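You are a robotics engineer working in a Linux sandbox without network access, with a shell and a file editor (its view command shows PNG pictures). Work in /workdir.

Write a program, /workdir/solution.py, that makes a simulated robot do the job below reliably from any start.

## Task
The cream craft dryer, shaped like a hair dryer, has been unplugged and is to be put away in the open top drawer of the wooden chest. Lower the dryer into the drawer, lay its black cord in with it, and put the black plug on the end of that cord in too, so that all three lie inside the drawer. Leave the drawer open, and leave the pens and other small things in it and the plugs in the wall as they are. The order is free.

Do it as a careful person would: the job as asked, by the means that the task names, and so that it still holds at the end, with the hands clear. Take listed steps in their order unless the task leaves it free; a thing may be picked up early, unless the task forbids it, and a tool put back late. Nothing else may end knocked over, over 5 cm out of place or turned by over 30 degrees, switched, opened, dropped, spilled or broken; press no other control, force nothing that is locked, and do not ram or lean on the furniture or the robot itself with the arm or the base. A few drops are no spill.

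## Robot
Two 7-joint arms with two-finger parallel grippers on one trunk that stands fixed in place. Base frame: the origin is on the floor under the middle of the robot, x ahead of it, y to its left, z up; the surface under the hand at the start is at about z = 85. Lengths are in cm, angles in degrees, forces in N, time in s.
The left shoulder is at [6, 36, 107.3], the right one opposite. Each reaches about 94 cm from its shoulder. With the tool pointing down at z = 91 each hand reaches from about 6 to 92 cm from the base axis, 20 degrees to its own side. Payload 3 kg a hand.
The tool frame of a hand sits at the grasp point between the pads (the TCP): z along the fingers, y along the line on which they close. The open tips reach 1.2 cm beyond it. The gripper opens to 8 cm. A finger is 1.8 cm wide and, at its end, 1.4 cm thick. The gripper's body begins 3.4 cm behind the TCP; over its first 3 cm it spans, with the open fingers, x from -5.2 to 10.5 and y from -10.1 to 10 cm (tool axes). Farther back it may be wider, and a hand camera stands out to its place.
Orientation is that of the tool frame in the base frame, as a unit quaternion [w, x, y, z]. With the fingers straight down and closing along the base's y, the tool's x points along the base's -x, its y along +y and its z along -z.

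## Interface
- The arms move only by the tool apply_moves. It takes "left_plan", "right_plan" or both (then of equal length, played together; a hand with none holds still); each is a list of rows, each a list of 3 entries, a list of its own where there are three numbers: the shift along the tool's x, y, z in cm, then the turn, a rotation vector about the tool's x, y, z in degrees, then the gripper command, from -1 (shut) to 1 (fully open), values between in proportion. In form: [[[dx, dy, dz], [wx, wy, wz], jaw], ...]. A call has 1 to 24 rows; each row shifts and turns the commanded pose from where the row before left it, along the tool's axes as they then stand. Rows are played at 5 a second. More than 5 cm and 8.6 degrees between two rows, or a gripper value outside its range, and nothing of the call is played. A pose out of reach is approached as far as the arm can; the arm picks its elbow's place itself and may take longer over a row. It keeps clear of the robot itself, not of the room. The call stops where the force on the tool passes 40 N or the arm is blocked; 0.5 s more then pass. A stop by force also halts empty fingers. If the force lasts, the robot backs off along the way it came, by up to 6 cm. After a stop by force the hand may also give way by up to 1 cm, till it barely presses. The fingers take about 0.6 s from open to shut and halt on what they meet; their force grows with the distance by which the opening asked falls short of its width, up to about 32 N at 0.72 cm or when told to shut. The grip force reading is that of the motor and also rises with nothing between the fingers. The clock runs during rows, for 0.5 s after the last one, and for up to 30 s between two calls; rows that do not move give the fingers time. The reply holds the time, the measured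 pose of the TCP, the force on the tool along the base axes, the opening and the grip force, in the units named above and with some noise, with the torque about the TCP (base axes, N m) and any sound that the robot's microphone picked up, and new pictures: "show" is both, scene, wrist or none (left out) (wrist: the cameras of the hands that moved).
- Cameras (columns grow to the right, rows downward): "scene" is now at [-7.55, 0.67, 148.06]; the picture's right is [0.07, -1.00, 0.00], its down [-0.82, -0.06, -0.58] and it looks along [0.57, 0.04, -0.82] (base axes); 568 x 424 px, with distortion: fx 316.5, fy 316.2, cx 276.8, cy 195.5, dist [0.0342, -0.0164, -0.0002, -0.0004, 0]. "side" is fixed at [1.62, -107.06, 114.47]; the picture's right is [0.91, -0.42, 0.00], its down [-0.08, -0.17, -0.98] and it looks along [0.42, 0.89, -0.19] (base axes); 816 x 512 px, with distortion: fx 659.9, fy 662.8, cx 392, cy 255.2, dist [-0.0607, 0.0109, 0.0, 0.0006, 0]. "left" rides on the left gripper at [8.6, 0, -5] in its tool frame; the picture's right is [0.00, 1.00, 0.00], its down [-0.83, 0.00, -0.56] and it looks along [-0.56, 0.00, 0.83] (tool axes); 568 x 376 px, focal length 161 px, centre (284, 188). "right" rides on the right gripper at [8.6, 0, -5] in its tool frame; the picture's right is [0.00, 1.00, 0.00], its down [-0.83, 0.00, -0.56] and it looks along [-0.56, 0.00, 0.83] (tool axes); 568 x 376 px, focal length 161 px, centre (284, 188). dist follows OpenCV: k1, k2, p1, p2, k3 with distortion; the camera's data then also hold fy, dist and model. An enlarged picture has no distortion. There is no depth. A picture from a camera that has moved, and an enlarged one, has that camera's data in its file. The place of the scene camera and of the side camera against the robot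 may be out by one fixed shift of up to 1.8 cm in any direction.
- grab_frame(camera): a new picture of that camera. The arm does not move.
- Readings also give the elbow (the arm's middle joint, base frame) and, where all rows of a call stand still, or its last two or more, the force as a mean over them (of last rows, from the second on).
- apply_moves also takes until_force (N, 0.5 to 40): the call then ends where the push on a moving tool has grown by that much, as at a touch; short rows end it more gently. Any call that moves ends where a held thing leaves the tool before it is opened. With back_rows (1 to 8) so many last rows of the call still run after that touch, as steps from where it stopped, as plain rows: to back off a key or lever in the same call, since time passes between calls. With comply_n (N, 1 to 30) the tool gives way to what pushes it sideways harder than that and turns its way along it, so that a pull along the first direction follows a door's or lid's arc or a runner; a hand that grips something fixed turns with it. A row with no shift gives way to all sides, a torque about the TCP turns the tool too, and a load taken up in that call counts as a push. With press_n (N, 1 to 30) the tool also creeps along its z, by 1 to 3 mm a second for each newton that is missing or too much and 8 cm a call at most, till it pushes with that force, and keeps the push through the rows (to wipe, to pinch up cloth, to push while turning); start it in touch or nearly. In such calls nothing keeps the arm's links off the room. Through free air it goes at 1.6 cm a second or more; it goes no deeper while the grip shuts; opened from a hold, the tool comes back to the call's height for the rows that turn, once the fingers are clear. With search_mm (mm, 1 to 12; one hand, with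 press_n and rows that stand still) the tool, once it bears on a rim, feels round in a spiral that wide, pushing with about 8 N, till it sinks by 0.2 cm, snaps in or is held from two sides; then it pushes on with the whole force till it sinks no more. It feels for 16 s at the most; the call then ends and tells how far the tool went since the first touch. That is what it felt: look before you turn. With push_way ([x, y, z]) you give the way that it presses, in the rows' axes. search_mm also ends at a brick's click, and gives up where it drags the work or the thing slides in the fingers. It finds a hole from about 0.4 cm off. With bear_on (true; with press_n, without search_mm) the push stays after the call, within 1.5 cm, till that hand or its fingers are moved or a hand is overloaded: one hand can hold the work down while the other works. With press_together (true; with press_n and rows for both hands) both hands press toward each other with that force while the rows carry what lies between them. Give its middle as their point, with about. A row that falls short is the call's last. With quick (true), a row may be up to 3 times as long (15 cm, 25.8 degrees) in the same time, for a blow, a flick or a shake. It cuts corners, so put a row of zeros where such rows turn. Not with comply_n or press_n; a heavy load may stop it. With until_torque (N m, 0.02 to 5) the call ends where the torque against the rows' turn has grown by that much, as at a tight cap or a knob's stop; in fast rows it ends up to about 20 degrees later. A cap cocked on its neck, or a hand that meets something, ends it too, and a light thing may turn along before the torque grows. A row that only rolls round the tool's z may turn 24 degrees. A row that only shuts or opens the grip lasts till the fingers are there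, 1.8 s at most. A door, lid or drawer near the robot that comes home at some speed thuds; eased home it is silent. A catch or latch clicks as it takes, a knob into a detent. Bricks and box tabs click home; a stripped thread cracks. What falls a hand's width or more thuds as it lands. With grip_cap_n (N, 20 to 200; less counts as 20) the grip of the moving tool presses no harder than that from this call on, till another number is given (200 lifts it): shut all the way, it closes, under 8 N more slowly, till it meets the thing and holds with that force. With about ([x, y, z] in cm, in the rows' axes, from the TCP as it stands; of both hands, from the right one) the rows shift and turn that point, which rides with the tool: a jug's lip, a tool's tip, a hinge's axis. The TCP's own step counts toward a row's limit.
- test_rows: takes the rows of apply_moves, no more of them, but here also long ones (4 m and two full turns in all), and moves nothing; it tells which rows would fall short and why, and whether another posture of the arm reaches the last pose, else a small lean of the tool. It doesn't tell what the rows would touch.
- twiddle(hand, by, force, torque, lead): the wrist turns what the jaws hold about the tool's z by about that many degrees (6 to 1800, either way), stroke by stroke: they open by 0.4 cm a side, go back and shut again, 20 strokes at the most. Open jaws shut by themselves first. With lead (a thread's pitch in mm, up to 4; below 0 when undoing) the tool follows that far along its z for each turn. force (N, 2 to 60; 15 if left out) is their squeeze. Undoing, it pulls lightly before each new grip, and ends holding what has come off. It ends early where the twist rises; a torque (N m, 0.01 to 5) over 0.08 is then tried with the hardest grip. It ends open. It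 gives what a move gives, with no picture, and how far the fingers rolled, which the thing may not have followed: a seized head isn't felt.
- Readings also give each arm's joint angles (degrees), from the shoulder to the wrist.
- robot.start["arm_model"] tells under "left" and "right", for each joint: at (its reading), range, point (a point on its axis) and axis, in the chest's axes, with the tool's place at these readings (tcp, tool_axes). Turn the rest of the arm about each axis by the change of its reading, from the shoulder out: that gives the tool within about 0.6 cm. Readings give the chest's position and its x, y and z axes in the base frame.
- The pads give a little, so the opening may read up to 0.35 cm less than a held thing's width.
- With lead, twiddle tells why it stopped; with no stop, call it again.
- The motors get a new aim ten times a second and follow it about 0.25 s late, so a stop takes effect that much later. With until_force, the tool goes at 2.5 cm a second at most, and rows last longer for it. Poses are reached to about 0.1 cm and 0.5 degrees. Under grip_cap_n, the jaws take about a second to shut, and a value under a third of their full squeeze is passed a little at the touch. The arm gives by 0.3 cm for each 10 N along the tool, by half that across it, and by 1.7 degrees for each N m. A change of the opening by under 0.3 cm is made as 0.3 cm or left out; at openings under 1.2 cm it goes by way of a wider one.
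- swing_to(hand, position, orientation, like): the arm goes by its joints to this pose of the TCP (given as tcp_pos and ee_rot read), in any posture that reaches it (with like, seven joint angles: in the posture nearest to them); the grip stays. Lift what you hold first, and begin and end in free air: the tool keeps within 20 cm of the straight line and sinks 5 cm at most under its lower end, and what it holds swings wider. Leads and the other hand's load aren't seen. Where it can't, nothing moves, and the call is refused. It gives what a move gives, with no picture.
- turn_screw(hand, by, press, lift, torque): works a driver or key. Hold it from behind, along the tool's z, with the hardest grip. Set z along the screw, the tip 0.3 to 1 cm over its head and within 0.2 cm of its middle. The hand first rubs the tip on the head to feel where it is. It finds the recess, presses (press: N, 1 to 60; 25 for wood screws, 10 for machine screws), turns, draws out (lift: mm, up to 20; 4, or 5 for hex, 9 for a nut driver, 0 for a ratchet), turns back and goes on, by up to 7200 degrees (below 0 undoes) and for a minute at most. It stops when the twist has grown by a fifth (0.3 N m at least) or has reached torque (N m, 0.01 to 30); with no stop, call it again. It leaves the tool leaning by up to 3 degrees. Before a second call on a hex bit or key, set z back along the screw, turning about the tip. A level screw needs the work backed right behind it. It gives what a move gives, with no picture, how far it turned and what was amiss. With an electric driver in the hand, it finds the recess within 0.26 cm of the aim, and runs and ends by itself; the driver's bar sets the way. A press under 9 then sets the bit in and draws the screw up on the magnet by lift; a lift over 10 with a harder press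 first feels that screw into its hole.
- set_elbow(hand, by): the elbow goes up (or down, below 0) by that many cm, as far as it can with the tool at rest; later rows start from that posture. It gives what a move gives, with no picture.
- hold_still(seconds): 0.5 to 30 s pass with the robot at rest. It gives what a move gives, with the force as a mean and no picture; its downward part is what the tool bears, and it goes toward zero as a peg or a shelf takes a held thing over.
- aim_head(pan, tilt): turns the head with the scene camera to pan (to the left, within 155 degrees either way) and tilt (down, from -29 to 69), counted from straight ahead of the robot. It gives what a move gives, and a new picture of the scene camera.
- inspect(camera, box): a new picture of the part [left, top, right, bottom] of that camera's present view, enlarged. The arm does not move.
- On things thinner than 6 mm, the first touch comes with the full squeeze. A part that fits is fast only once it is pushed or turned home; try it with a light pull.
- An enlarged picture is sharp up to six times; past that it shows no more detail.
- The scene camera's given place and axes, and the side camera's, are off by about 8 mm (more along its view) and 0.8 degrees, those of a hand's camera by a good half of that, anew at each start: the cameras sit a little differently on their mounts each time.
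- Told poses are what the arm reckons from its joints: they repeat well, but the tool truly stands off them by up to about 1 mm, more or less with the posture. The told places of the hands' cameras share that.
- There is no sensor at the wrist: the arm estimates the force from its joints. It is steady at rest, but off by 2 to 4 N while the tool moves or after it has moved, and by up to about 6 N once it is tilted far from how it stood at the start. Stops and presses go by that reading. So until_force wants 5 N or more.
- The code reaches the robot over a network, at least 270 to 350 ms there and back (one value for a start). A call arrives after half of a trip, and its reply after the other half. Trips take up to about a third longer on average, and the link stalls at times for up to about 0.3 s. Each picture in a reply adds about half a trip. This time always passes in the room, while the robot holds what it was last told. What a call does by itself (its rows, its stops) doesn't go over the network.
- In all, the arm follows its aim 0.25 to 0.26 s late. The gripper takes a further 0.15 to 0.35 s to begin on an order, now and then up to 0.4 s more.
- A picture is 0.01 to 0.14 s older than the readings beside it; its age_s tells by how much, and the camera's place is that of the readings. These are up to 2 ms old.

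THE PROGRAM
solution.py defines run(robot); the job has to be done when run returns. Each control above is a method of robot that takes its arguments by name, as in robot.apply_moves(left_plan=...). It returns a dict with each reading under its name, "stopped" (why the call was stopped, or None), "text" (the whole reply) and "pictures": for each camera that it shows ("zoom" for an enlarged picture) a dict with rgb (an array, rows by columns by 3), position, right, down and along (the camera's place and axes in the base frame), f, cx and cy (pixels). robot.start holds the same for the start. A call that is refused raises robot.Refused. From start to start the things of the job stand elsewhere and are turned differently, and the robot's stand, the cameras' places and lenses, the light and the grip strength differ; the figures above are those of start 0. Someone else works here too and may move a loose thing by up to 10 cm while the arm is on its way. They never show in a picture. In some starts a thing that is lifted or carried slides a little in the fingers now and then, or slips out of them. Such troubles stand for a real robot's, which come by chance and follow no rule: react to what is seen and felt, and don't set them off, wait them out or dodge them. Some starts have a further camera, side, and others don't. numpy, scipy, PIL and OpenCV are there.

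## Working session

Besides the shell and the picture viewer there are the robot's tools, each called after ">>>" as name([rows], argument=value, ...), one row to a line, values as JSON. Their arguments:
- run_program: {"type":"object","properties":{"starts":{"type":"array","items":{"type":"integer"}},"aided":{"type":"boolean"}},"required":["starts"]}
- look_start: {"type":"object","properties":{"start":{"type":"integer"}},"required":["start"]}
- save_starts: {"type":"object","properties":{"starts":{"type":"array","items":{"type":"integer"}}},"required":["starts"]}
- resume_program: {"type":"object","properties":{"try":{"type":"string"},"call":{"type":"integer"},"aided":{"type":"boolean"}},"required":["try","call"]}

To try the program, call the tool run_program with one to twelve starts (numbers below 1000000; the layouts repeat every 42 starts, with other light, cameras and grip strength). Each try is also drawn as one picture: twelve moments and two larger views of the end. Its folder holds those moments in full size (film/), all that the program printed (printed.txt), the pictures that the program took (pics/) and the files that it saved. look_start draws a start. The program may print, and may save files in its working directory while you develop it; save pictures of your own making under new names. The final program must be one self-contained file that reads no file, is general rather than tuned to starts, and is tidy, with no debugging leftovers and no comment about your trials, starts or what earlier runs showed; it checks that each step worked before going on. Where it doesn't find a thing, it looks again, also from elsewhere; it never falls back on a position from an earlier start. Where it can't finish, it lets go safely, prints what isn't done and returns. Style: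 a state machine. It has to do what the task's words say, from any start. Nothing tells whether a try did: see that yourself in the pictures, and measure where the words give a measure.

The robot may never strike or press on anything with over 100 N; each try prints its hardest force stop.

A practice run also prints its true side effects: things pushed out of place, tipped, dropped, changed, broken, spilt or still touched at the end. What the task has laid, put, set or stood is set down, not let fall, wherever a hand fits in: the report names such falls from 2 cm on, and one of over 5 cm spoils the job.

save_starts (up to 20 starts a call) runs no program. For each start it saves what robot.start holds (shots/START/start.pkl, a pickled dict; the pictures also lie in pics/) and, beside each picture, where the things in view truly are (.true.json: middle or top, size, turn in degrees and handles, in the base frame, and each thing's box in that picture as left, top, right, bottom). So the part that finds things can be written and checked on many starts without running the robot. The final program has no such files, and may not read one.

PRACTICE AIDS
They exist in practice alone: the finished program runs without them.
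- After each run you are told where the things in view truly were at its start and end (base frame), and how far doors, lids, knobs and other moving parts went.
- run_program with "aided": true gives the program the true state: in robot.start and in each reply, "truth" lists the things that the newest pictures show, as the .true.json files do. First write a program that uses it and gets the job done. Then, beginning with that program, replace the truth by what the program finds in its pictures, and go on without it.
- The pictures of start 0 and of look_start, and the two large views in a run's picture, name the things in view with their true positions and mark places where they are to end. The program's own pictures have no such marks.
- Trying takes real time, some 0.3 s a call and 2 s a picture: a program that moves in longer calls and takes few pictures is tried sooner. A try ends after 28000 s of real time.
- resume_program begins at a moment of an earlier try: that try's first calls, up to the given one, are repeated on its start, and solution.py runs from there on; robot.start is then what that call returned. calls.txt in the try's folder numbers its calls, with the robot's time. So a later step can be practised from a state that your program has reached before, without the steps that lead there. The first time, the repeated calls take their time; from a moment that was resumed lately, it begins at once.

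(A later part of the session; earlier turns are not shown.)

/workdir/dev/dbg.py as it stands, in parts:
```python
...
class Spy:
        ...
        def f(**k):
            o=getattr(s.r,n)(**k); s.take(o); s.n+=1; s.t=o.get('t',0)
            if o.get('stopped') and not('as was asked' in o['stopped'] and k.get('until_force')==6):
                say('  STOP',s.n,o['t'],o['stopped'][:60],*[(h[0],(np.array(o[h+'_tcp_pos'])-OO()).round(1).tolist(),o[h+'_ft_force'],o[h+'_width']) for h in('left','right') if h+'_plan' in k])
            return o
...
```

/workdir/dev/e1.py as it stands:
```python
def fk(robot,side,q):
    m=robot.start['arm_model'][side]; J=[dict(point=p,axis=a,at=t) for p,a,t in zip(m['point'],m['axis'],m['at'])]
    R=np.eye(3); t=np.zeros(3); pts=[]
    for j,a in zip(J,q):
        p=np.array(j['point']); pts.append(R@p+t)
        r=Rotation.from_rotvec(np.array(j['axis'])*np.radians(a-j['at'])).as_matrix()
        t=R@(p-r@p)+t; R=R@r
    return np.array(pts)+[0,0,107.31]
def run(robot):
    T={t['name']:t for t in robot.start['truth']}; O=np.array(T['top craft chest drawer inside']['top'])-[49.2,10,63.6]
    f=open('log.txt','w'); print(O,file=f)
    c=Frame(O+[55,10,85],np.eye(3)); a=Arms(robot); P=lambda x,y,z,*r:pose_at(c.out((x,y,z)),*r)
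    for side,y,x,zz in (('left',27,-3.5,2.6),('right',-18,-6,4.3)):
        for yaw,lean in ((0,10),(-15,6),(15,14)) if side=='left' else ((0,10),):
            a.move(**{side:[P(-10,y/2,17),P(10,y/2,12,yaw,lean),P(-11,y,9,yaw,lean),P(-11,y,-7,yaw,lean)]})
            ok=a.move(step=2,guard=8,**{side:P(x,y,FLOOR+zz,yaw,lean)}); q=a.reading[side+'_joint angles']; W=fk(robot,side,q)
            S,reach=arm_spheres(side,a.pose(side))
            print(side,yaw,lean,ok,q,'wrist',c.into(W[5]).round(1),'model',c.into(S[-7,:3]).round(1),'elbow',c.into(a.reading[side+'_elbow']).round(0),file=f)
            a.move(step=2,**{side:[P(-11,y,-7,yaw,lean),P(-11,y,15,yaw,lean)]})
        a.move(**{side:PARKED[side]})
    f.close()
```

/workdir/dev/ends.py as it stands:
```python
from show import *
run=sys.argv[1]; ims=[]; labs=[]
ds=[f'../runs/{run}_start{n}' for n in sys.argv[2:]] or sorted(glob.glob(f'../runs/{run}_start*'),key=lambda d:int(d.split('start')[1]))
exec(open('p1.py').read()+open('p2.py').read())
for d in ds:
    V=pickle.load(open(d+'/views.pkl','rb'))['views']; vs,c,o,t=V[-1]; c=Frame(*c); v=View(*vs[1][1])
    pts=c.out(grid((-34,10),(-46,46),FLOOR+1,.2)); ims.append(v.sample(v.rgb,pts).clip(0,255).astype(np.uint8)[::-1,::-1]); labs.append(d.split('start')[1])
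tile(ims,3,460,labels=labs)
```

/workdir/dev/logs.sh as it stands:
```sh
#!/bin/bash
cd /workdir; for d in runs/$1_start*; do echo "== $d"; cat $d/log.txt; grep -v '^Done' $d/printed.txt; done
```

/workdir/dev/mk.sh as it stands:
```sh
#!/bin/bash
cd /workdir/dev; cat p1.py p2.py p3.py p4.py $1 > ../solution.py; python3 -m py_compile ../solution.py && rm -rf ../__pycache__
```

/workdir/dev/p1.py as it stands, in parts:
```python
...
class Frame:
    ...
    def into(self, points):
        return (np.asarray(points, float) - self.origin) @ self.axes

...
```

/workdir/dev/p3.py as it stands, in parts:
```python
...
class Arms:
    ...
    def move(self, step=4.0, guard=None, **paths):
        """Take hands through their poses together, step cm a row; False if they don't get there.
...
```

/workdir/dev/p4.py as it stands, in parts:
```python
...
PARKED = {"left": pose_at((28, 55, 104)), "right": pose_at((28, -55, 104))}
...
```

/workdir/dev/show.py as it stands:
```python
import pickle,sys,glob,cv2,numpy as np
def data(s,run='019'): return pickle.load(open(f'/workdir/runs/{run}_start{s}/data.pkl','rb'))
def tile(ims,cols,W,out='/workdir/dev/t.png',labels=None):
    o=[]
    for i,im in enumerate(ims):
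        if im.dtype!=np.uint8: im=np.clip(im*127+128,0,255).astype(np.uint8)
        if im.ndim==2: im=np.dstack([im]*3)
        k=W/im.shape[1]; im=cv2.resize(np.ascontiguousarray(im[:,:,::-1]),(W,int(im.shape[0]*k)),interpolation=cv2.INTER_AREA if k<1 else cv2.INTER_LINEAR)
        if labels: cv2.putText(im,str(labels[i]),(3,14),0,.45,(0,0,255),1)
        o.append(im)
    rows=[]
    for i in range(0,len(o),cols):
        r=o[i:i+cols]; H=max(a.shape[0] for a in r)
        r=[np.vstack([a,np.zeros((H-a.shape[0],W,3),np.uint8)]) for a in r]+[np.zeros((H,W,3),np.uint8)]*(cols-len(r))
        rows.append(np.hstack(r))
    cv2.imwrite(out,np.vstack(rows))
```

```bash
cd /workdir/dev; ./logs.sh 023; python3 ends.py 023
```

```text
== runs/023_start0
  plug (1.0 4.3 2.3|-71 0 0) off [-0.1 -0.1  0.2] w 3.57 
  dryer (22.0 -19.9 6.5|-13 10 -4) off [ 0.2 -0.   0.3] w 7.18 
  rel l (-5.0 24.6 -19.1|-15 4 -0) gate -10 
  rel r (-6.0 -17.3 -16.4|0 11 -2) gate -10  pencil1 1.8 2;
  d p SURVEY@13 p p p p TAKE_P@30 d d TAKE_D@37 CARRY@38 LOWER@39 SET_DO@51 CHECK@58 t=140
  END pencil1 1.8 2; cordtop 68.7 plug (-16.3 28.5 -19.6|) ok
== runs/023_start13
  plug (32.8 17.1 2.6|1 15 15) off [ 0.8 -0.2  0.6] w 3.74 
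  plug (10.1 13.8 1.8|1 0 0) off [ 0.8 -0.1 -0.1] w 3.6 
  dryer (22.3 -20.1 6.5|-0 10 0) off [-0.   0.2  0.3] w 7.17 
  rel l (-5.8 23.7 -19.0|1 4 0) gate -10 
  rel r (-5.8 -18.3 -17.0|0 10 0) gate -10 
  d p SURVEY@13 p p p p TAKE_P@34 p FIND@37 p p TAKE_P@47 d d TAKE_D@54 CARRY@55 LOWER@56 SET_DO@68 CHECK@75 t=177
  END cordtop 66.1 plug (-6.6 24.2 -19.5|) ok
== runs/023_start16
  plug (30.9 14.3 2.5|-12 5 10) off [1.9 0.6 0.7] w 2.38 
  dryer (22.2 -19.6 6.7|-1 10 0) off [ 0.1 -0.1  0.5] w 7.18 
  rel l (-5.8 23.7 -18.8|-11 4 -0) gate -10 
  rel r (-6.0 -17.3 -17.0|-0 10 -0) gate -10 
  d p SURVEY@13 p p p p TAKE_P@29 d d TAKE_D@36 CARRY@37 LOWER@38 SET_DO@50 CHECK@57 t=141
  END cordtop 71.9 plug (-7.9 23.0 -19.7|) ok
== runs/023_start30
  plug (3.1 18.4 1.8|-89 0 5) off [ 0.9 -1.6 -0.2] w 2.36 
  dryer (22.3 -19.4 6.5|-0 10 0) off [0.2 0.1 0.3] w 7.16 
  rel l (-5.7 24.7 -19.3|-15 4 -0) gate -10 
  rel r (-5.9 -17.2 -16.4|-0 10 -0) gate -10 
  d p SURVEY@13 p p p p TAKE_P@30 d d TAKE_D@37 CARRY@38 LOWER@39 SET_DO@51 CHECK@58 t=142
  END cordtop 66.0 plug (-4.5 27.0 -19.4|) ok
== runs/023_start33
  plug (2.7 -9.6 2.2|-64 0 0) off [ 0.  -0.3 -0. ] w 3.56 
  dryer (22.4 -20.0 6.6|-10 10 0) off [ 0.  -0.   0.4] w 7.18 
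  rel l (-5.9 23.6 -18.1|-15 4 0) gate -10 
  rel r (-5.8 -17.3 -16.2|0 10 2) gate -10  marker pen 0.4 -5;
  d p SURVEY@13 p p TAKE_P@26 d d TAKE_D@33 CARRY@34 LOWER@35 SET_DO@51 CHECK@58 t=133
  END marker pen 0.4 -5; cordtop 66.1 plug (-4.4 24.0 -19.2|) ok
== runs/023_start36
  plug (29.9 17.1 2.0|53 15 15) off [ 0.4  0.6 -0. ] w 3.59 
  dryer (22.4 -19.9 6.5|0 18 0) off [0.1 0.  0.3] w 7.2 
  rel l (-5.6 23.7 -19.2|15 4 -0) gate -10 
  rel r (-5.7 -17.3 -16.9|0 16 0) gate -10 
  d p SURVEY@13 p !p !p TAKE_P@21 p FIND@24 p p TAKE_P@34 d d TAKE_D@42 CARRY@43 LOWER@44 SET_DO@56 CHECK@63 t=153
  END cordtop 65.9 plug (-4.1 21.7 -19.5|) ok
== runs/023_start4
  plug (1.3 13.0 1.8|-104 0 0) off [-0.2 -0.6 -0.1] w 3.56 
  dryer (22.4 -19.9 6.5|-1 10 0) off [0.1 0.1 0.3] w 7.16 
  STOP 35 99.9 stopped in row 6 (left hand): the arm was blocked (forearm o ('l', [-6.7, 22.7, -15.8], [-0.3, 0.4, -1.2], 3.56)
  STOP 37 103.0 stopped in row 4 (left hand): the arm was blocked (forearm o ('l', [-6.6, 22.7, -16.8], [0.4, 0.9, 0.7], 3.56)
  STOP 39 105.6 stopped in row 2 (left hand): the arm was blocked (forearm o ('l', [-6.5, 22.7, -16.8], [0.3, 0.8, 0.6], 3.56)
  rel l (-6.5 22.7 -16.8|-15 4 -0) gate -10 
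  rel r (-5.7 -17.3 -17.1|0 9 0) gate -10 
  d p SURVEY@13 p p TAKE_P@23 d d TAKE_D@30 CARRY@31 LOWER@32 SET_DO@48 CHECK@55 t=133
  END cordtop 69.0 plug (-4.3 28.2 -19.7|) ok
== runs/023_start7
  plug (1.1 22.4 1.8|-25 10 -5) off [-0.4  0.3  0.2] w 3.56 
  dryer (22.4 -19.9 6.6|0 10 0) off [ 0.2 -0.   0.4] w 7.19 
  rel l (-5.8 23.7 -18.9|-15 4 -0) gate -10  pencil0 1.8 1;
  rel r (-5.6 -17.3 -17.0|0 10 0) gate -10  pencil1 1.7 4; pencil0 1.4 3;
  d p SURVEY@13 p p TAKE_P@23 d d TAKE_D@30 CARRY@31 LOWER@32 SET_DO@44 CHECK@51 t=124
  END pencil1 1.7 4; pencil0 1.4 3; cordtop 69.4 plug (-5.3 22.7 -19.3|) ok
```

```bash
cd /workdir/dev; python3 - <<'EOF'
s=open('e1.py').read(); s=s[:s.index("    for side,y,x,zz")]
s+='''    side='left'; a.move(right=PARKED['right'])
    for hist in (-104,50):
      for yaw,lean,left,el in ((0,4,0,0),(0,4,0,1),(0,0,0,0),(0,0,0,1),(0,0,5,0),(0,4,5,0),(0,0,10,0),(-25,0,0,0)):
        x,y=-6,23.7
        a.move(left=[PARKED['left'],P(-10,10,14,hist),P(4,12,8,hist),P(10,13,8,yaw,lean,left),P(-10,y,9,yaw,lean,left)])
        if el: a.reading=robot.set_elbow(hand='left',by=10)
        q0=a.reading['left_joint angles']
        ok=a.move(step=1,left=[P(-10,y,-7,yaw,lean,left),P(x,y,-13,yaw,lean,left)]); q1=a.reading['left_joint angles']
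        ok=a.move(step=.5,guard=8,left=P(x,y,-19,yaw,lean,left)); q=a.reading['left_joint angles']; W=fk(robot,side,q)
        print(hist,(yaw,lean,left,el),ok,'q5,q6',q0[4:6],q1[4:6],q[4:6],'q3',q0[2],q[2],'wrist',c.into(W[5]).round(0),file=f)
        a.move(step=3,left=[P(-11,y,-7,yaw,lean,left),P(-11,y,15,yaw,lean,left)])
    f.close()
'''
open('e2.py','w').write(s)
EOF
./mk.sh e2.py
```

```text
(no output)
```

>>> run_program(starts=[19,13], aided=true)

```text
start 19: the program ran to its end; ended at 373 s after 99 calls; force stops 4, the hardest at 40 N; side effects: none; picture: runs/024_start19/film.png
truly, at the start (base frame, cm): craft dryer middle [77.5, -5.1, 90.9], turned 0.0 degrees; top craft chest drawer inside top [49.2, 20.0, 63.6], turned -90.0 degrees; craft dryer cord middle [67.2, 10.0, 87.5]; craft dryer plug middle [86.8, 34.9, 87.1], turned -102.0 degrees; light box power button middle [63.8, -14.5, 87.2], slid to -0.0 (shut 0.0, open 0.2); dryer switch middle [73.8, -7.8, 91.5], slid to 0.0 (shut 0.0, open 1.4); light box middle [77.8, 2.0, 86.1], turned -90.0 degrees; rubber stamp middle [65.0, 60.0, 88.9], turned 0.0 degrees; desk lamp middle [80.9, 50.0, 107.8], turned -90.0 degrees; eraser middle [51.9, -7.1, 64.1], turned -91.0 degrees; light box plug middle [103.8, -14.0, 100.0], turned -90.0 degrees; light box cord middle [100.0, -9.0, 87.8]; desk fan vanes middle [81.1, -49.0, 111.5], turned to 0.0 degrees (shut 0.0, open 180.0); pencil middle [40.5, 41.2, 63.9], turned -121.0 degrees; top craft chest drawer middle [42.5, 20.0, 68.1], slid to 30.0 (shut 0.0, open 39.3); highlighter middle [61.1, 4.7, 64.4], turned -95.0 degrees
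truly, at the end (base frame, cm): craft dryer middle [77.5, -5.1, 90.9], turned 0.0 degrees; top craft chest drawer inside top [49.2, 20.0, 63.6], turned -90.0 degrees; craft dryer cord middle [67.2, 10.0, 87.5]; craft dryer plug middle [86.8, 34.9, 87.1], turned -102.0 degrees; rubber stamp middle [65.0, 60.0, 88.9], turned 0.0 degrees; pencil middle [40.5, 41.2, 63.9], turned -121.0 degrees; top craft chest drawer middle [42.5, 20.0, 68.1], slid to 30.0 (shut 0.0, open 39.3); eraser middle [60.8, 52.0, 64.1], turned -61.0 degrees; desk lamp middle [80.9, 50.0, 107.8], turned -90.0 degrees; art brush middle [61.3, 28.5, 64.0], turned -89.0 degrees
truly, parts that move: light box power button slides from 0 (shut) to 2 (open) mm: -0 at the start, -0 to -0 on the way, -0 at the end; dryer switch slides from 0 (shut) to 14 (open) mm: 0 at the start, 0 to 0 on the way, 0 at the end; desk fan vanes turns from 0 (shut) to 180 (open) degrees: 0 at the start, 0 to 0 on the way, 0 at the end; top craft chest drawer slides from 0 (shut) to 393 (open) mm: 300 at the start, 300 to 300 on the way, 300 at the end; desk lamp switch slides from 0 (shut) to 2 (open) mm: -0 at the start, -0 to -0 on the way, -0 at the end

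start 13: the program ran to its end; ended at 387 s after 100 calls; force stops 4, the hardest at 40 N; side effects: none; picture: runs/024_start13/film.png
truly, at the start (base frame, cm): craft dryer middle [77.5, -15.1, 90.9], turned 0.0 degrees; top craft chest drawer inside top [49.2, 10.0, 63.6], turned -90.0 degrees; craft dryer cord middle [75.7, 2.3, 87.3]; craft dryer plug middle [87.2, 27.3, 86.9], turned 89.0 degrees; light box power button middle [63.8, -24.5, 87.2], slid to -0.0 (shut 0.0, open 0.2); dryer switch middle [73.8, -17.8, 91.5], slid to 0.0 (shut 0.0, open 1.4); rubber stamp middle [65.0, 50.0, 88.9], turned 0.0 degrees; desk lamp middle [80.9, 40.0, 107.8], turned -90.0 degrees; light box middle [77.8, -8.0, 86.1], turned -90.0 degrees; top craft chest drawer middle [42.5, 10.0, 68.1], slid to 30.0 (shut 0.0, open 39.3); art brush middle [61.3, 18.5, 64.0], turned -89.0 degrees; pencil middle [40.5, 31.2, 63.9], turned -121.0 degrees; eraser middle [60.8, 42.0, 64.1], turned -61.0 degrees
truly, at the end (base frame, cm): craft dryer middle [77.5, -15.1, 90.9], turned 0.0 degrees; top craft chest drawer inside top [49.2, 10.0, 63.6], turned -90.0 degrees; craft dryer cord middle [75.7, 2.3, 87.3]; craft dryer plug middle [87.2, 27.3, 86.9], turned 89.0 degrees; rubber stamp middle [65.0, 50.0, 88.9], turned 0.0 degrees; pencil middle [40.5, 31.2, 63.9], turned -121.0 degrees; top craft chest drawer middle [42.5, 10.0, 68.1], slid to 30.0 (shut 0.0, open 39.3); eraser middle [60.8, 42.0, 64.1], turned -61.0 degrees; desk lamp middle [80.9, 40.0, 107.8], turned -90.0 degrees; art brush middle [61.3, 18.5, 64.0], turned -89.0 degrees
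truly, parts that move: light box power button slides from 0 (shut) to 2 (open) mm: -0 at the start, -0 to -0 on the way, -0 at the end; dryer switch slides from 0 (shut) to 14 (open) mm: 0 at the start, 0 to 0 on the way, 0 at the end; top craft chest drawer slides from 0 (shut) to 393 (open) mm: 300 at the start, 300 to 300 on the way, 300 at the end; middle craft chest drawer slides from 0 (shut) to 393 (open) mm: 0 at the start, 0 to 0 on the way, 0 at the end
```

```bash
cd /workdir/dev; ./logs.sh 024
```

```text
== runs/024_start13
[0. 0. 0.]
-104 (0, 4, 0, 0) True q5,q6 [-21.6, 34.3] [53.5, 2.3] [55.8, -6.0] q3 -38.1 6.1 wrist [-14.  17.   1.]
-104 (0, 4, 0, 1) True q5,q6 [15.5, 33.7] [-80.1, 18.5] [-98.2, 29.0] q3 -149.9 -142.2 wrist [-10.  32.   2.]
-104 (0, 0, 0, 0) True q5,q6 [-46.4, 51.6] [-79.6, 30.0] [-88.9, 30.3] q3 -71.3 -142.4 wrist [-10.  32.   2.]
-104 (0, 0, 0, 1) True q5,q6 [-4.9, 38.1] [12.4, 4.3] [12.6, -1.2] q3 -12.0 0.2 wrist [-15.  23.   2.]
-104 (0, 0, 5, 0) True q5,q6 [-35.1, 44.9] [39.8, 9.1] [44.2, 2.3] q3 -55.9 -9.7 wrist [-14.  18.   1.]
-104 (0, 4, 5, 0) True q5,q6 [-47.4, 46.1] [-87.6, 29.6] [-100.8, 35.2] q3 -63.3 -140.2 wrist [-10.  30.   2.]
-104 (0, 0, 10, 0) True q5,q6 [-54.4, 58.9] [-85.6, 43.0] [-93.8, 43.4] q3 -70.6 -137.9 wrist [-9. 28.  3.]
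-104 (-25, 0, 0, 0) False q5,q6 [-59.3, 62.7] [-90.8, 45.9] [-92.2, 45.8] q3 -76.6 -124.1 wrist [-11.  31.   7.]
50 (0, 4, 0, 0) False q5,q6 [-27.1, 36.0] [62.5, 6.0] [74.9, -0.3] q3 -47.0 -1.2 wrist [-12.  16.   2.]
50 (0, 4, 0, 1) True q5,q6 [-12.7, 33.3] [29.0, -0.9] [27.9, -7.8] q3 -23.1 4.6 wrist [-16.  21.   1.]
50 (0, 0, 0, 0) True q5,q6 [-1.1, 37.8] [3.6, 4.8] [3.8, -2.1] q3 -1.7 0.4 wrist [-15.  24.   2.]
50 (0, 0, 0, 1) True q5,q6 [8.1, 38.7] [-24.4, 5.3] [-24.7, -1.2] q3 20.7 -1.2 wrist [-14.  27.   2.]
50 (0, 0, 5, 0) True q5,q6 [21.3, 40.7] [-73.6, 25.7] [-84.4, 24.2] q3 54.9 26.4 wrist [-9. 30.  2.]
50 (0, 4, 5, 0) False q5,q6 [34.8, 39.2] [71.3, 12.2] [95.5, 22.4] q3 63.6 143.9 wrist [-13.  14.   1.]
50 (0, 0, 10, 0) True q5,q6 [51.5, 56.8] [80.3, 36.0] [89.0, 33.7] q3 78.4 134.2 wrist [-12.  14.   0.]
50 (-25, 0, 0, 0) False q5,q6 [61.2, 64.9] [91.5, 48.5] [92.8, 48.0] q3 76.9 122.8 wrist [-12.  16.   7.]
== runs/024_start19
[ 0. 10.  0.]
-104 (0, 4, 0, 0) False q5,q6 [-20.1, 34.4] [58.9, 5.9] [66.7, 1.5] q3 -41.7 -2.0 wrist [-11.  16.   3.]
-104 (0, 4, 0, 1) True q5,q6 [18.9, 34.2] [-74.5, 12.7] [-96.0, 27.0] q3 -144.6 -143.6 wrist [-12.  31.   1.]
-104 (0, 0, 0, 0) True q5,q6 [-43.7, 49.2] [-75.2, 28.3] [-87.3, 29.0] q3 -70.3 -143.8 wrist [-12.  30.   2.]
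-104 (0, 0, 0, 1) False q5,q6 [-19.1, 39.8] [47.6, 10.7] [56.1, 4.3] q3 -44.7 -5.3 wrist [-12.  17.   3.]
-104 (0, 0, 5, 0) True q5,q6 [16.5, 37.7] [-78.3, 28.0] [-91.3, 32.7] q3 -130.8 -143.6 wrist [-11.  29.   2.]
-104 (0, 4, 5, 0) True q5,q6 [-53.4, 48.0] [-90.6, 31.4] [-100.4, 32.2] q3 -69.2 -142.3 wrist [-12.  30.   2.]
-104 (0, 0, 10, 0) True q5,q6 [-52.1, 52.6] [-86.1, 37.5] [-94.9, 37.8] q3 -67.8 -142.6 wrist [-10.  28.   3.]
-104 (-25, 0, 0, 0) False q5,q6 [-52.4, 55.7] [-84.3, 38.2] [-87.6, 37.7] q3 -75.1 -131.3 wrist [-12.  30.   6.]
50 (0, 4, 0, 0) False q5,q6 [-19.9, 34.3] [63.3, 6.7] [70.3, 1.8] q3 -41.1 -2.7 wrist [-11.  16.   4.]
50 (0, 4, 0, 1) True q5,q6 [-7.7, 32.9] [27.6, -0.2] [26.6, -6.9] q3 -19.3 5.1 wrist [-15.  19.   1.]
50 (0, 0, 0, 0) True q5,q6 [2.0, 37.6] [-3.2, 5.3] [-3.3, -0.5] q3 4.0 -0.5 wrist [-15.  23.   2.]
50 (0, 0, 0, 1) True q5,q6 [13.1, 38.6] [-36.8, 7.8] [-38.9, 1.2] q3 32.7 1.4 wrist [-14.  27.   2.]
50 (0, 0, 5, 0) True q5,q6 [-39.2, 45.5] [-74.4, 24.3] [-84.8, 23.2] q3 119.0 25.6 wrist [-11.  29.   2.]
50 (0, 4, 5, 0) False q5,q6 [38.1, 38.6] [80.0, 17.5] [90.9, 24.0] q3 65.3 138.8 wrist [-11.  13.   5.]
50 (0, 0, 10, 0) False q5,q6 [56.2, 56.6] [85.8, 38.1] [88.0, 37.6] q3 79.5 125.9 wrist [-11.  13.   5.]
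50 (-25, 0, 0, 0) False q5,q6 [64.3, 69.3] [95.7, 52.2] [97.7, 51.5] q3 78.4 121.2 wrist [-10.  15.   6.]
```

```bash
cd /workdir/dev; ls -la; cat mk.sh; wc -l p*.py dbg.py; cat p1.py
```

```text
total 20280
drwxr-xr-x 3 agent agent    4096 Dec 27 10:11 .
drwxr-xr-x 7 agent agent    4096 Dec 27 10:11 ..
-rw-r--r-- 1 agent agent 2614755 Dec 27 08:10 A.png
-rw-r--r-- 1 agent agent 2601877 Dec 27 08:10 B.png
-rw-r--r-- 1 agent agent 1139203 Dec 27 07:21 C.png
-rw-r--r-- 1 agent agent    6840 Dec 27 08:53 b2.py
-rw-r--r-- 1 agent agent    3228 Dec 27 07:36 base.py
-rw-r--r-- 1 agent agent    1756 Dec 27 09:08 c1.py
-rw-r--r-- 1 agent agent    3468 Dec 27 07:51 calib.py
-rw-r--r-- 1 agent agent    1612 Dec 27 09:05 col.py
-rw-r--r-- 1 agent agent     527 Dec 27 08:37 d1.py
-rw-r--r-- 1 agent agent    4003 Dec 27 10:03 dbg.py
-rw-r--r-- 1 agent agent    1407 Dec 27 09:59 e1.py
-rw-r--r-- 1 agent agent    1574 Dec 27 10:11 e2.py
-rw-r--r-- 1 agent agent     307 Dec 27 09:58 ed.py
-rw-r--r-- 1 agent agent     537 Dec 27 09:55 ends.py
-rw-r--r-- 1 agent agent     973 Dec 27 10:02 fits.py
-rw-r--r-- 1 agent agent     761 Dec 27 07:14 geo.py
-rw-r--r-- 1 agent agent     659 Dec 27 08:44 h1.py
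-rw-r--r-- 1 agent agent    2496 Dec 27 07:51 head.py
-rwxr-xr-x 1 agent agent     120 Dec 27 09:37 logs.sh
-rw-r--r-- 1 agent agent 3028566 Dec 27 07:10 m0.png
-rw-r--r-- 1 agent agent 3064676 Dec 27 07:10 m1.png
-rw-r--r-- 1 agent agent 4173583 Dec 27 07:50 m2.png
-rwxr-xr-x 1 agent agent     140 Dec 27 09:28 mk.sh
-rw-r--r-- 1 agent agent     505 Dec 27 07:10 mont.py
-rw-r--r-- 1 agent agent    1119 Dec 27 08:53 n1.py
drwxr-xr-x 2 agent agent    4096 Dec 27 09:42 old
-rw-r--r-- 1 agent agent    1773 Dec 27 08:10 ortho.py
-rw-r--r-- 1 agent agent    9160 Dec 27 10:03 p1.py
-rw-r--r-- 1 agent agent    7073 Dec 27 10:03 p2.py
-rw-r--r-- 1 agent agent   10724 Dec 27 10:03 p3.py
-rw-r--r-- 1 agent agent   20968 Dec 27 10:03 p4.py
-rw-r--r-- 1 agent agent     921 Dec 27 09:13 pads.py
-rw-r--r-- 1 agent agent    1048 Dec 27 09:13 pads2.py
-rw-r--r-- 1 agent agent    7590 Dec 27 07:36 proto.py
-rw-r--r-- 1 agent agent    4403 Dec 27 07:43 proto2.py
-rw-r--r-- 1 agent agent     896 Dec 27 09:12 show.py
-rwxr-xr-x 1 agent agent     284 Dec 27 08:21 sum.sh
-rw-r--r-- 1 agent agent  764500 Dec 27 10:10 t.png
-rw-r--r-- 1 agent agent    1612 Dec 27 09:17 t0.py
-rw-r--r-- 1 agent agent    1096 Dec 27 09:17 t1.py
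-rw-r--r-- 1 agent agent    1111 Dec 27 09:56 t10.py
-rw-r--r-- 1 agent agent     893 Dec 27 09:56 t11.py
-rw-r--r-- 1 agent agent    1420 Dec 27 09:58 t12.py
-rw-r--r-- 1 agent agent     527 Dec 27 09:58 t13.py
-rw-r--r-- 1 agent agent     720 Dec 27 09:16 t2.py
-rw-r--r-- 1 agent agent     560 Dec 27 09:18 t3.py
-rw-r--r-- 1 agent agent    1445 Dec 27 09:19 t4.py
-rw-r--r-- 1 agent agent    1961 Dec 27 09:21 t5.py
-rw-r--r-- 1 agent agent     650 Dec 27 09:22 t6.py
-rw-r--r-- 1 agent agent     483 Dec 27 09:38 t7.py
-rw-r--r-- 1 agent agent    1142 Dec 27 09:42 t8.py
-rw-r--r-- 1 agent agent     664 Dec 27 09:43 t9.py
-rw-r--r-- 1 agent agent     958 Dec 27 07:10 tab.py
-rw-r--r-- 1 agent agent     696 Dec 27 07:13 tile.py
-rw-r--r-- 1 agent agent 3091361 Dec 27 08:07 u.png
-rw-r--r-- 1 agent agent     777 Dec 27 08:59 v1.py
-rw-r--r-- 1 agent agent    1243 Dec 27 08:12 y1.py
-rw-r--r-- 1 agent agent    1156 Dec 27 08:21 y2.py
-rw-r--r-- 1 agent agent    1141 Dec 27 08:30 y3.py
#!/bin/bash
cd /workdir/dev; cat p1.py p2.py p3.py p4.py $1 > ../solution.py; python3 -m py_compile ../solution.py && rm -rf ../__pycache__
  220 p1.py
  158 p2.py
  221 p3.py
  440 p4.py
   17 pads.py
   16 pads2.py
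  131 proto.py
   70 proto2.py
   77 dbg.py
 1350 total
"""Put the craft dryer, its cord and its plug away in the open top drawer of the chest.

The left hand takes the plug and the right hand the dryer. They draw the cord out between
them, lower all three into the drawer together and set them down by touch, clear of the pens.
Things are found by fitting their outlines to the pictures. Lengths are in cm, angles in degrees.
"""
from collections import Counter
from enum import Enum, auto
from itertools import product

import cv2
import numpy as np
from scipy.optimize import minimize
from scipy.spatial.transform import Rotation

# ---------------------------------------------------------------- geometry

UP = np.array([0.0, 0.0, 1.0])


def unit(vector):
    return vector / np.linalg.norm(vector)


def turn(x=0.0, y=0.0, z=0.0):
    """Rotation matrix of a rotation vector."""
    return cv2.Rodrigues(np.radians([x, y, z]))[0]


def heading(vector):
    return np.degrees(np.arctan2(vector[1], vector[0]))


def box(xs, ys, zs):
    return np.array(list(product(xs, ys, zs)), float)


def rings(axis, centre, profile, sides=16):
    """Points on a body of revolution; profile lists (place along the axis, radius)."""
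    angles = np.linspace(0, 2 * np.pi, sides, endpoint=False)
    points = [(at, r * np.cos(a), r * np.sin(a)) for at, r in profile for a in angles]
    return np.roll(points, axis, axis=1) + centre


def rounded_box(half, radius):
    bulge = np.array([unit(np.array(p)) for p in product((0, 1.0), repeat=3) if any(p)])
    corner = np.array(half) - radius + radius * bulge
    return np.vstack([corner * signs for signs in product((-1, 1), repeat=3)])


class Frame:
    """Place and axes of a thing in the base frame."""

    def __init__(self, origin, axes):
        self.origin, self.axes = np.array(origin, float), axes

    def out(self, points):
        return np.asarray(points, float) @ self.axes.T + self.origin

    def into(self, points):
        return (np.asarray(points, float) - self.origin) @ self.axes

    def moved(self, step):
        """This frame shifted by step[:3] and turned about its origin by step[3:]."""
        return Frame(self.origin + step[:3], turn(*step[3:]) @ self.axes)


# ---------------------------------------------------------------- shapes, as lists of convex parts

# Chest: origin at the middle of the top's front edge, x into the chest, y to the left.
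TOP_HEIGHT = 85.0
TOP_DEPTH, TOP_HALF_WIDTH, TOP_THICKNESS = 48.0, 45.0, 2.5
FLOOR, RIM, RAIL = -21.4, -12.4, -6.5
DRAWER_HALF_WIDTH, DRAWER_LENGTH, FRONT_THICKNESS = 39.3, 40.4, 2.7
TOP = [box((0, TOP_DEPTH), (-TOP_HALF_WIDTH, TOP_HALF_WIDTH), (-TOP_THICKNESS, 0))]
FRONT_EDGE = box((-FRONT_THICKNESS, -0.9), (-43.8, 43.8), (RAIL, -TOP_THICKNESS))

# Dryer: origin at the thickest part of the barrel, x towards the nozzle, the handle along -y.
BARREL_RADIUS = 3.7
DRYER = [rings(0, (0, 0, 0), [(-7.2, 2.6), (-6.3, 3.2), (-3.5, 3.7), (0, 3.6), (7.8, 2.0)]),
         rounded_box((1.7, 6.0, 1.4), 0.9) + (-3.4, -8.0, -1.2)]
GRILLE = rings(0, (0, 0, 0), [(-7.2, 2.4)])

# Plug: origin at the middle of the block, the cord's sleeve along -y, the pins along -z.
PLUG = [rounded_box((1.8, 2.0, 1.2), 0.5), rings(1, (0, 0, 0), [(-2.0, 0.55), (-3.6, 0.55)], 8)]

# Lamp: origin under the middle of the foot, the shade towards -x.
LAMP = [rings(2, (0, 0, 0), [(0, 8.5), (2, 8.5)]),
        rings(2, (0, 0, 0), [(0, 7.0), (11, 2.0)]) @ turn(y=15).T + (-22, 0, 33.5)]

# Gripper, in the tool frame.
PADS = np.array([[0, -4.55, 0.2], [0, 4.55, 0.2]])
PALM = box((-3.2, 2.7), (-10, 10), (-8, -3.4))


def finger(side, opening):
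    inner = opening / 2 - 0.3
    return np.vstack([box((-1.2, 1.2), side * np.array([inner, inner + 2.0]), (-1.2, 1.5)),
                      box((-1.2, 1.5), side * np.array([inner + 1.0, inner + 3.3]), (-3.4,))])


# ---------------------------------------------------------------- pictures

def ramp(value, width):
    return np.clip(value / width, -1, 1).astype(np.float32)


def disc(radius):
    size = 2 * int(round(radius)) + 1
    return cv2.getStructuringElement(cv2.MORPH_ELLIPSE, (size, size))


class View:
    """A picture with its pinhole camera. Colour maps run from -1 (no) over 0 (hidden) to 1 (yes).

    tone is the camera's (white level, colour cast); without one it is guessed from the picture.
    """

    def __init__(self, picture, shift=0.0, hidden=(), tone=None):
        lens = np.array([[picture["f"], 0, picture["cx"] - 0.5],
                         [0, picture.get("fy", picture["f"]), picture["cy"] - 0.5], [0, 0, 1]])
        rgb = picture["rgb"]
        if picture.get("dist") is not None:
            rgb = cv2.undistort(rgb, lens, np.array(picture["dist"], float))
        self.focal, self.shape = picture["f"], rgb.shape[:2]
        self.eye = np.array(picture["position"]) + shift
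        self.matrix = lens @ np.array([picture["right"], picture["down"], picture["along"]])
        self.seen = (rgb.max(axis=2) > 0).astype(np.float32)
        self.hide(hidden)
        self.rgb = cv2.GaussianBlur(rgb.astype(np.float32) + 1, (0, 0), 0.7)
        self.bright = self.rgb.max(axis=2)
        smooth = cv2.GaussianBlur(self.rgb, (0, 0), 0.9)
        self.warmth = np.log(smooth[..., 0] / smooth[..., 2])
        self.white, self.cast = tone or (np.percentile(self.bright, 80), np.median(self.warmth))

    def hide(self, parts):
        """Leave out what lies within the outline of some parts."""
        self.seen = self.seen * (1 - self.outline(parts))
        return self

    def balance(self, grey_points):
        """Take the colour cast from points on a grey surface; returns the camera's tone."""
        self.cast = np.median(self.sample(self.warmth, grey_points)[self.sample(self.seen, grey_points) > 0])
        return self.white, self.cast

    def depth(self, points):
        return (points - self.eye) @ self.matrix[2]

    def project(self, points):
        scaled = (points - self.eye) @ self.matrix.T
        return scaled[..., :2] / np.maximum(scaled[..., 2:], 0.3)

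    def ray(self, pixel):
        return unit(np.linalg.solve(self.matrix, [*pixel, 1.0]))

    def outline(self, parts):
        mask = np.zeros(self.shape, np.uint8)
        for part in parts:
            if self.depth(part).max() > 0:
                pixels = np.clip(self.project(part), -4000, 4000)
                cv2.fillConvexPoly(mask, cv2.convexHull((pixels * 16).astype(np.int32)), 1, shift=4)
        return mask

    def sample(self, colour_map, points):
        pixels = self.project(points).astype(np.float32)
        return cv2.remap(colour_map, pixels[..., 0], pixels[..., 1], cv2.INTER_LINEAR)

    def light(self):
        """Brightness, raised on warm colours so that shaded wood stands out from black plastic."""
        return (self.bright * (1 + np.clip(self.warmth - self.cast, 0, 0.5))).astype(np.float32)

    def wood(self):
        return ramp(self.warmth - self.cast - 0.22, 0.08) * self.seen

    def black(self):
        return ramp(0.45 - self.bright / self.white, 0.08) * self.seen

    def cream(self):
        tint = self.warmth - self.cast
        tinted = np.minimum(ramp(tint - 0.045, 0.025), ramp(0.24 - tint, 0.04))
        return tinted * (self.bright > 0.45 * self.white) * self.seen


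def cover(view, colour_map, parts):
    """Sum of a colour map over the outline of some parts, and the area of that outline."""
    mask = view.outline(parts)
    area = cv2.countNonZero(mask)
    return cv2.mean(colour_map, mask)[0] * area, area


def surround(view, colour_map, parts, width):
    """Mean of a colour map in a band of some width that runs round the outline of some parts."""
    away = cv2.distanceTransform(1 - view.outline(parts), cv2.DIST_L2, 3) * view.depth(parts[0][0]) / view.focal
    band = (abs(away - width) < width / 2) & (view.seen > 0)
    return colour_map[band].mean() if band.any() else 1.0


def climb(score, count, tries):
    """Local maximum of a score of count numbers that start at 0, as (value, numbers)."""
    options = {"initial_simplex": np.eye(count + 1, count, -1), "maxfev": tries, "xatol": 0.02, "fatol": np.inf}
    found = minimize(lambda x: -score(x), np.zeros(count), method="Nelder-Mead", options=options)
    return -found.fun, found.x


def pad_correction(pictures, tool):
    """True minus told place of a hand's camera, in tool axes, from where it shows the open pads."""
    view = View(dict(pictures[-1], rgb=np.max([p["rgb"] for p in pictures], axis=0)))
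    solid = cv2.morphologyEx((view.black() > 0).astype(np.uint8), cv2.MORPH_OPEN, disc(4))
    _, _, stats, centres = cv2.connectedComponentsWithStats(solid)
    centres = centres[(stats[:, 4] > 600) & (stats[:, 4] < 1800)]
    if len(centres) < 2:
        return np.zeros(3)
    across, aims = [], []
    for pad in tool.out(PADS):
        ray = view.ray(centres[np.linalg.norm(centres - view.project(pad), axis=1).argmin()])
        across.append(np.eye(3) - np.outer(ray, ray))
        aims.append(across[-1] @ pad)
    eye = np.linalg.lstsq(sum(across), sum(aims), rcond=None)[0]
    correction = (eye - view.eye) @ tool.axes
    return correction if np.linalg.norm(correction) < 2.5 else np.zeros(3)
```

```bash
cd /workdir/dev; cat p2.py
```

```text
# ---------------------------------------------------------------- finding things

def grid(xs, ys, z, step):
    x, y = np.meshgrid(np.arange(*xs, step), np.arange(*ys, step), indexing="ij")
    return np.dstack([x, y, np.full(x.shape, float(z))])


def peak(scores, points):
    index = np.unravel_index(scores.argmax(), scores.shape)
    return scores[index], points[index]


def peaks(scores, points, least, apart):
    """The best few points of a grid, away from its border, that score enough and lie apart."""
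    scores, points = scores[5:-5, 5:-5].copy(), points[5:-5, 5:-5]
    for _ in range(5):
        strength, spot = peak(scores, points)
        if strength > least:
            yield spot
        scores[np.linalg.norm(points - spot, axis=2) < apart] = -1


def disc_mean(image, radius):
    kernel = disc(radius).astype(np.float32)
    return cv2.filter2D(image, -1, kernel / kernel.sum())


def settle(evidence, parts, starts, free, penalty=lambda frame: 0.0):
    """Fit a shape to (view, colour map) pairs from several starting frames.

    free gives the first step in x, y, z and the three turns; 0 holds that one fixed.
    Returns the best frame and how well the colour fills its outline, from -1 to 1.
    """
    free = np.array(free, float)
    scales = [(view.depth(starts[0].origin) / view.focal) ** 2 for view, _ in evidence]

    def covers(frame):
        placed = [frame.out(part) for part in parts]
        return np.dot(scales, [cover(view, colours, placed) for view, colours in evidence])

    def improve(frame, size, tries):
        basis = np.diag(free * size)[free > 0]

        def score(x):
            moved = frame.moved(x @ basis)
            return covers(moved)[0] / len(evidence) - penalty(moved)

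        value, x = climb(score, len(basis), tries)
        return value, frame.moved(x @ basis)

    for keep, size, tries in ((8, 1.0, 70), (3, 0.6, 200), (1, 0.3, 300)):
        ranked = sorted((improve(frame, size, tries) for frame in starts), key=lambda pair: -pair[0])
        starts = [frame for _, frame in ranked[:keep]]
    total, area = covers(starts[0])
    return starts[0], total / max(area, 1e-6)


def find_chest(view):
    """The chest's top, as the slab that covers most wood."""
    points = grid((20, 140), (-110, 110), TOP_HEIGHT, 1.0)
    wood = view.wood()
    share = cv2.blur(view.sample(wood, points), (int(2 * TOP_HALF_WIDTH), int(TOP_DEPTH)))
    middle = peak(share, points)[1]
    starts = [Frame(middle - turn(z=yaw)[:, 0] * TOP_DEPTH / 2, turn(z=yaw)) for yaw in (-15, 0, 15)]
    chest, fill = settle([(view, wood)], TOP, starts, (3, 3, 0, 0, 0, 5))
    return chest if fill > 0.1 else None


def refine_chest(views, chest):
    """The chest's frame and how far the drawer stands out, from views over the drawer."""
    evidence = [(view, view.wood()) for view in views]

    def score(frame, opening):
        parts = [frame.out(part) for part in TOP + [FRONT_EDGE - (opening, 0, 0)]]
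        return sum(cover(view, wood, parts)[0] for view, wood in evidence)

    opening = max(np.arange(12.0, 42.0), key=lambda guess: score(chest, guess))
    for size in (1.5, 0.5):
        basis = np.eye(6)[[0, 1, 5]] * size
        x = climb(lambda x: score(chest.moved(x[:3] @ basis), opening + x[3] * size), 4, 200)[1]
        chest, opening = chest.moved(x[:3] @ basis), opening + x[3] * size
    return chest, opening


def find_lamp(view, chest):
    points = chest.out(grid((0, TOP_DEPTH), (-TOP_HALF_WIDTH, TOP_HALF_WIDTH), 1, 0.5))
    black = view.black()
    strength, foot = peak(disc_mean(view.sample(black, points), 14), points)
    if strength < 0.5:
        return None
    starts = [Frame(foot - UP, turn(z=yaw)) for yaw in range(0, 360, 30)]
    return settle([(view, black)], LAMP, starts, (1, 1, 0, 0, 0, 10))[0]


def dryer_spots(view, points):
    """Places among the given points that look like a cream barrel on another ground."""
    cream = view.sample(view.cream(), points)
    return peaks(disc_mean(cream, 6) - 0.5 * np.maximum(disc_mean(cream, 24), 0), points, 0.4, 10)


def fit_dryer(view, spot, near):
    """The dryer with its barrel about at a spot; near views also give its height and tilt."""
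    def penalty(frame):
        return 150 * (1 - frame.axes[2, 2]) + 0.2 * (frame.origin[2] - spot[2]) ** 2

    cream = view.cream()
    starts = [Frame(spot, turn(z=yaw)) for yaw in range(0, 360, 30)]
    dryer, fill = settle([(view, cream)], DRYER, starts, (2, 2, 0, 0, 0, 12))
    if near:
        cream = cream * (1 - view.outline([dryer.out(GRILLE)]))
        dryer, fill = settle([(view, cream)], DRYER, [dryer], (1, 1, 1, 5, 5, 5), penalty)
    stands_out = surround(view, cream, [dryer.out(part) for part in DRYER], 1.5) < -0.2
    return dryer if fill > 0.55 and stands_out and np.linalg.norm(dryer.origin - spot) < 8 else None


def darker(light, radius):
    """Colour map of dark things too small to hold a disc of this radius in pixels."""
    ground = cv2.morphologyEx(light, cv2.MORPH_CLOSE, disc(radius))
    return ramp(0.58 - light / np.maximum(ground, 1), 0.08)


def plug_spots(view, points):
    """Places among the given points that look like a black block on a lighter ground."""
    black = darker(view.sample(view.light(), points), 7) * view.sample(view.seen, points)
    return peaks(disc_mean(black, 3), points, 0.4, 5)


def fit_plug(views, spot):
    """The plug near a spot. It mostly rests with its x axis level, else with that axis upright."""
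    def penalty(frame):
        rise, stray = frame.axes[2, 0] ** 2, np.abs(frame.origin - spot - 0.5 * UP) - (2.5, 2.5, 1.7)
        return 3 * rise * (1 - rise) + 0.1 * rise + (np.maximum(stray, 0) ** 2).sum()

    evidence = []
    for view in views:
        black = darker(view.light(), 3 * view.focal / view.depth(spot)) * view.seen
        evidence.append((view, np.minimum(black, 3 * black)))
    rests = (turn(x=10), turn(x=60), turn(y=90))
    starts = [Frame(spot, turn(z=yaw) @ rest) for yaw in range(0, 360, 30) for rest in rests]
    plug, fill = settle(evidence, PLUG, starts, (0.6, 0.6, 0.6, 15, 15, 15), penalty)
    placed, light = [plug.out(part) for part in PLUG], views[-1].light()
    as_dark = light < 1.5 * cv2.mean(light, views[-1].outline(placed))[0]
    stands_out = surround(views[-1], as_dark, placed, 0.8) < 0.4
    return plug if fill > 0.6 and stands_out and np.linalg.norm(plug.origin - spot) < 5 else None


def floor_room(views, chest, opening):
    """Points of the drawer's floor, in the chest's frame, and how far each is from a small thing."""
    points = grid((0.5 - opening, 10), (-DRAWER_HALF_WIDTH, DRAWER_HALF_WIDTH), FLOOR + 0.6, 0.5)
    contrasts = []
    for view in views:
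        colour = view.sample(view.rgb, chest.out(points))
        ground = np.maximum(cv2.medianBlur(np.clip(colour, 0, 255).astype(np.uint8), 15), 1)
        contrasts.append(cv2.dilate(np.abs(colour / ground - 1).max(axis=2), disc(1)))
    bare = (np.min(contrasts, axis=0) < 0.1).astype(np.uint8)
    return points, 0.5 * cv2.distanceTransform(bare, cv2.DIST_L2, 5) + 0.3
```

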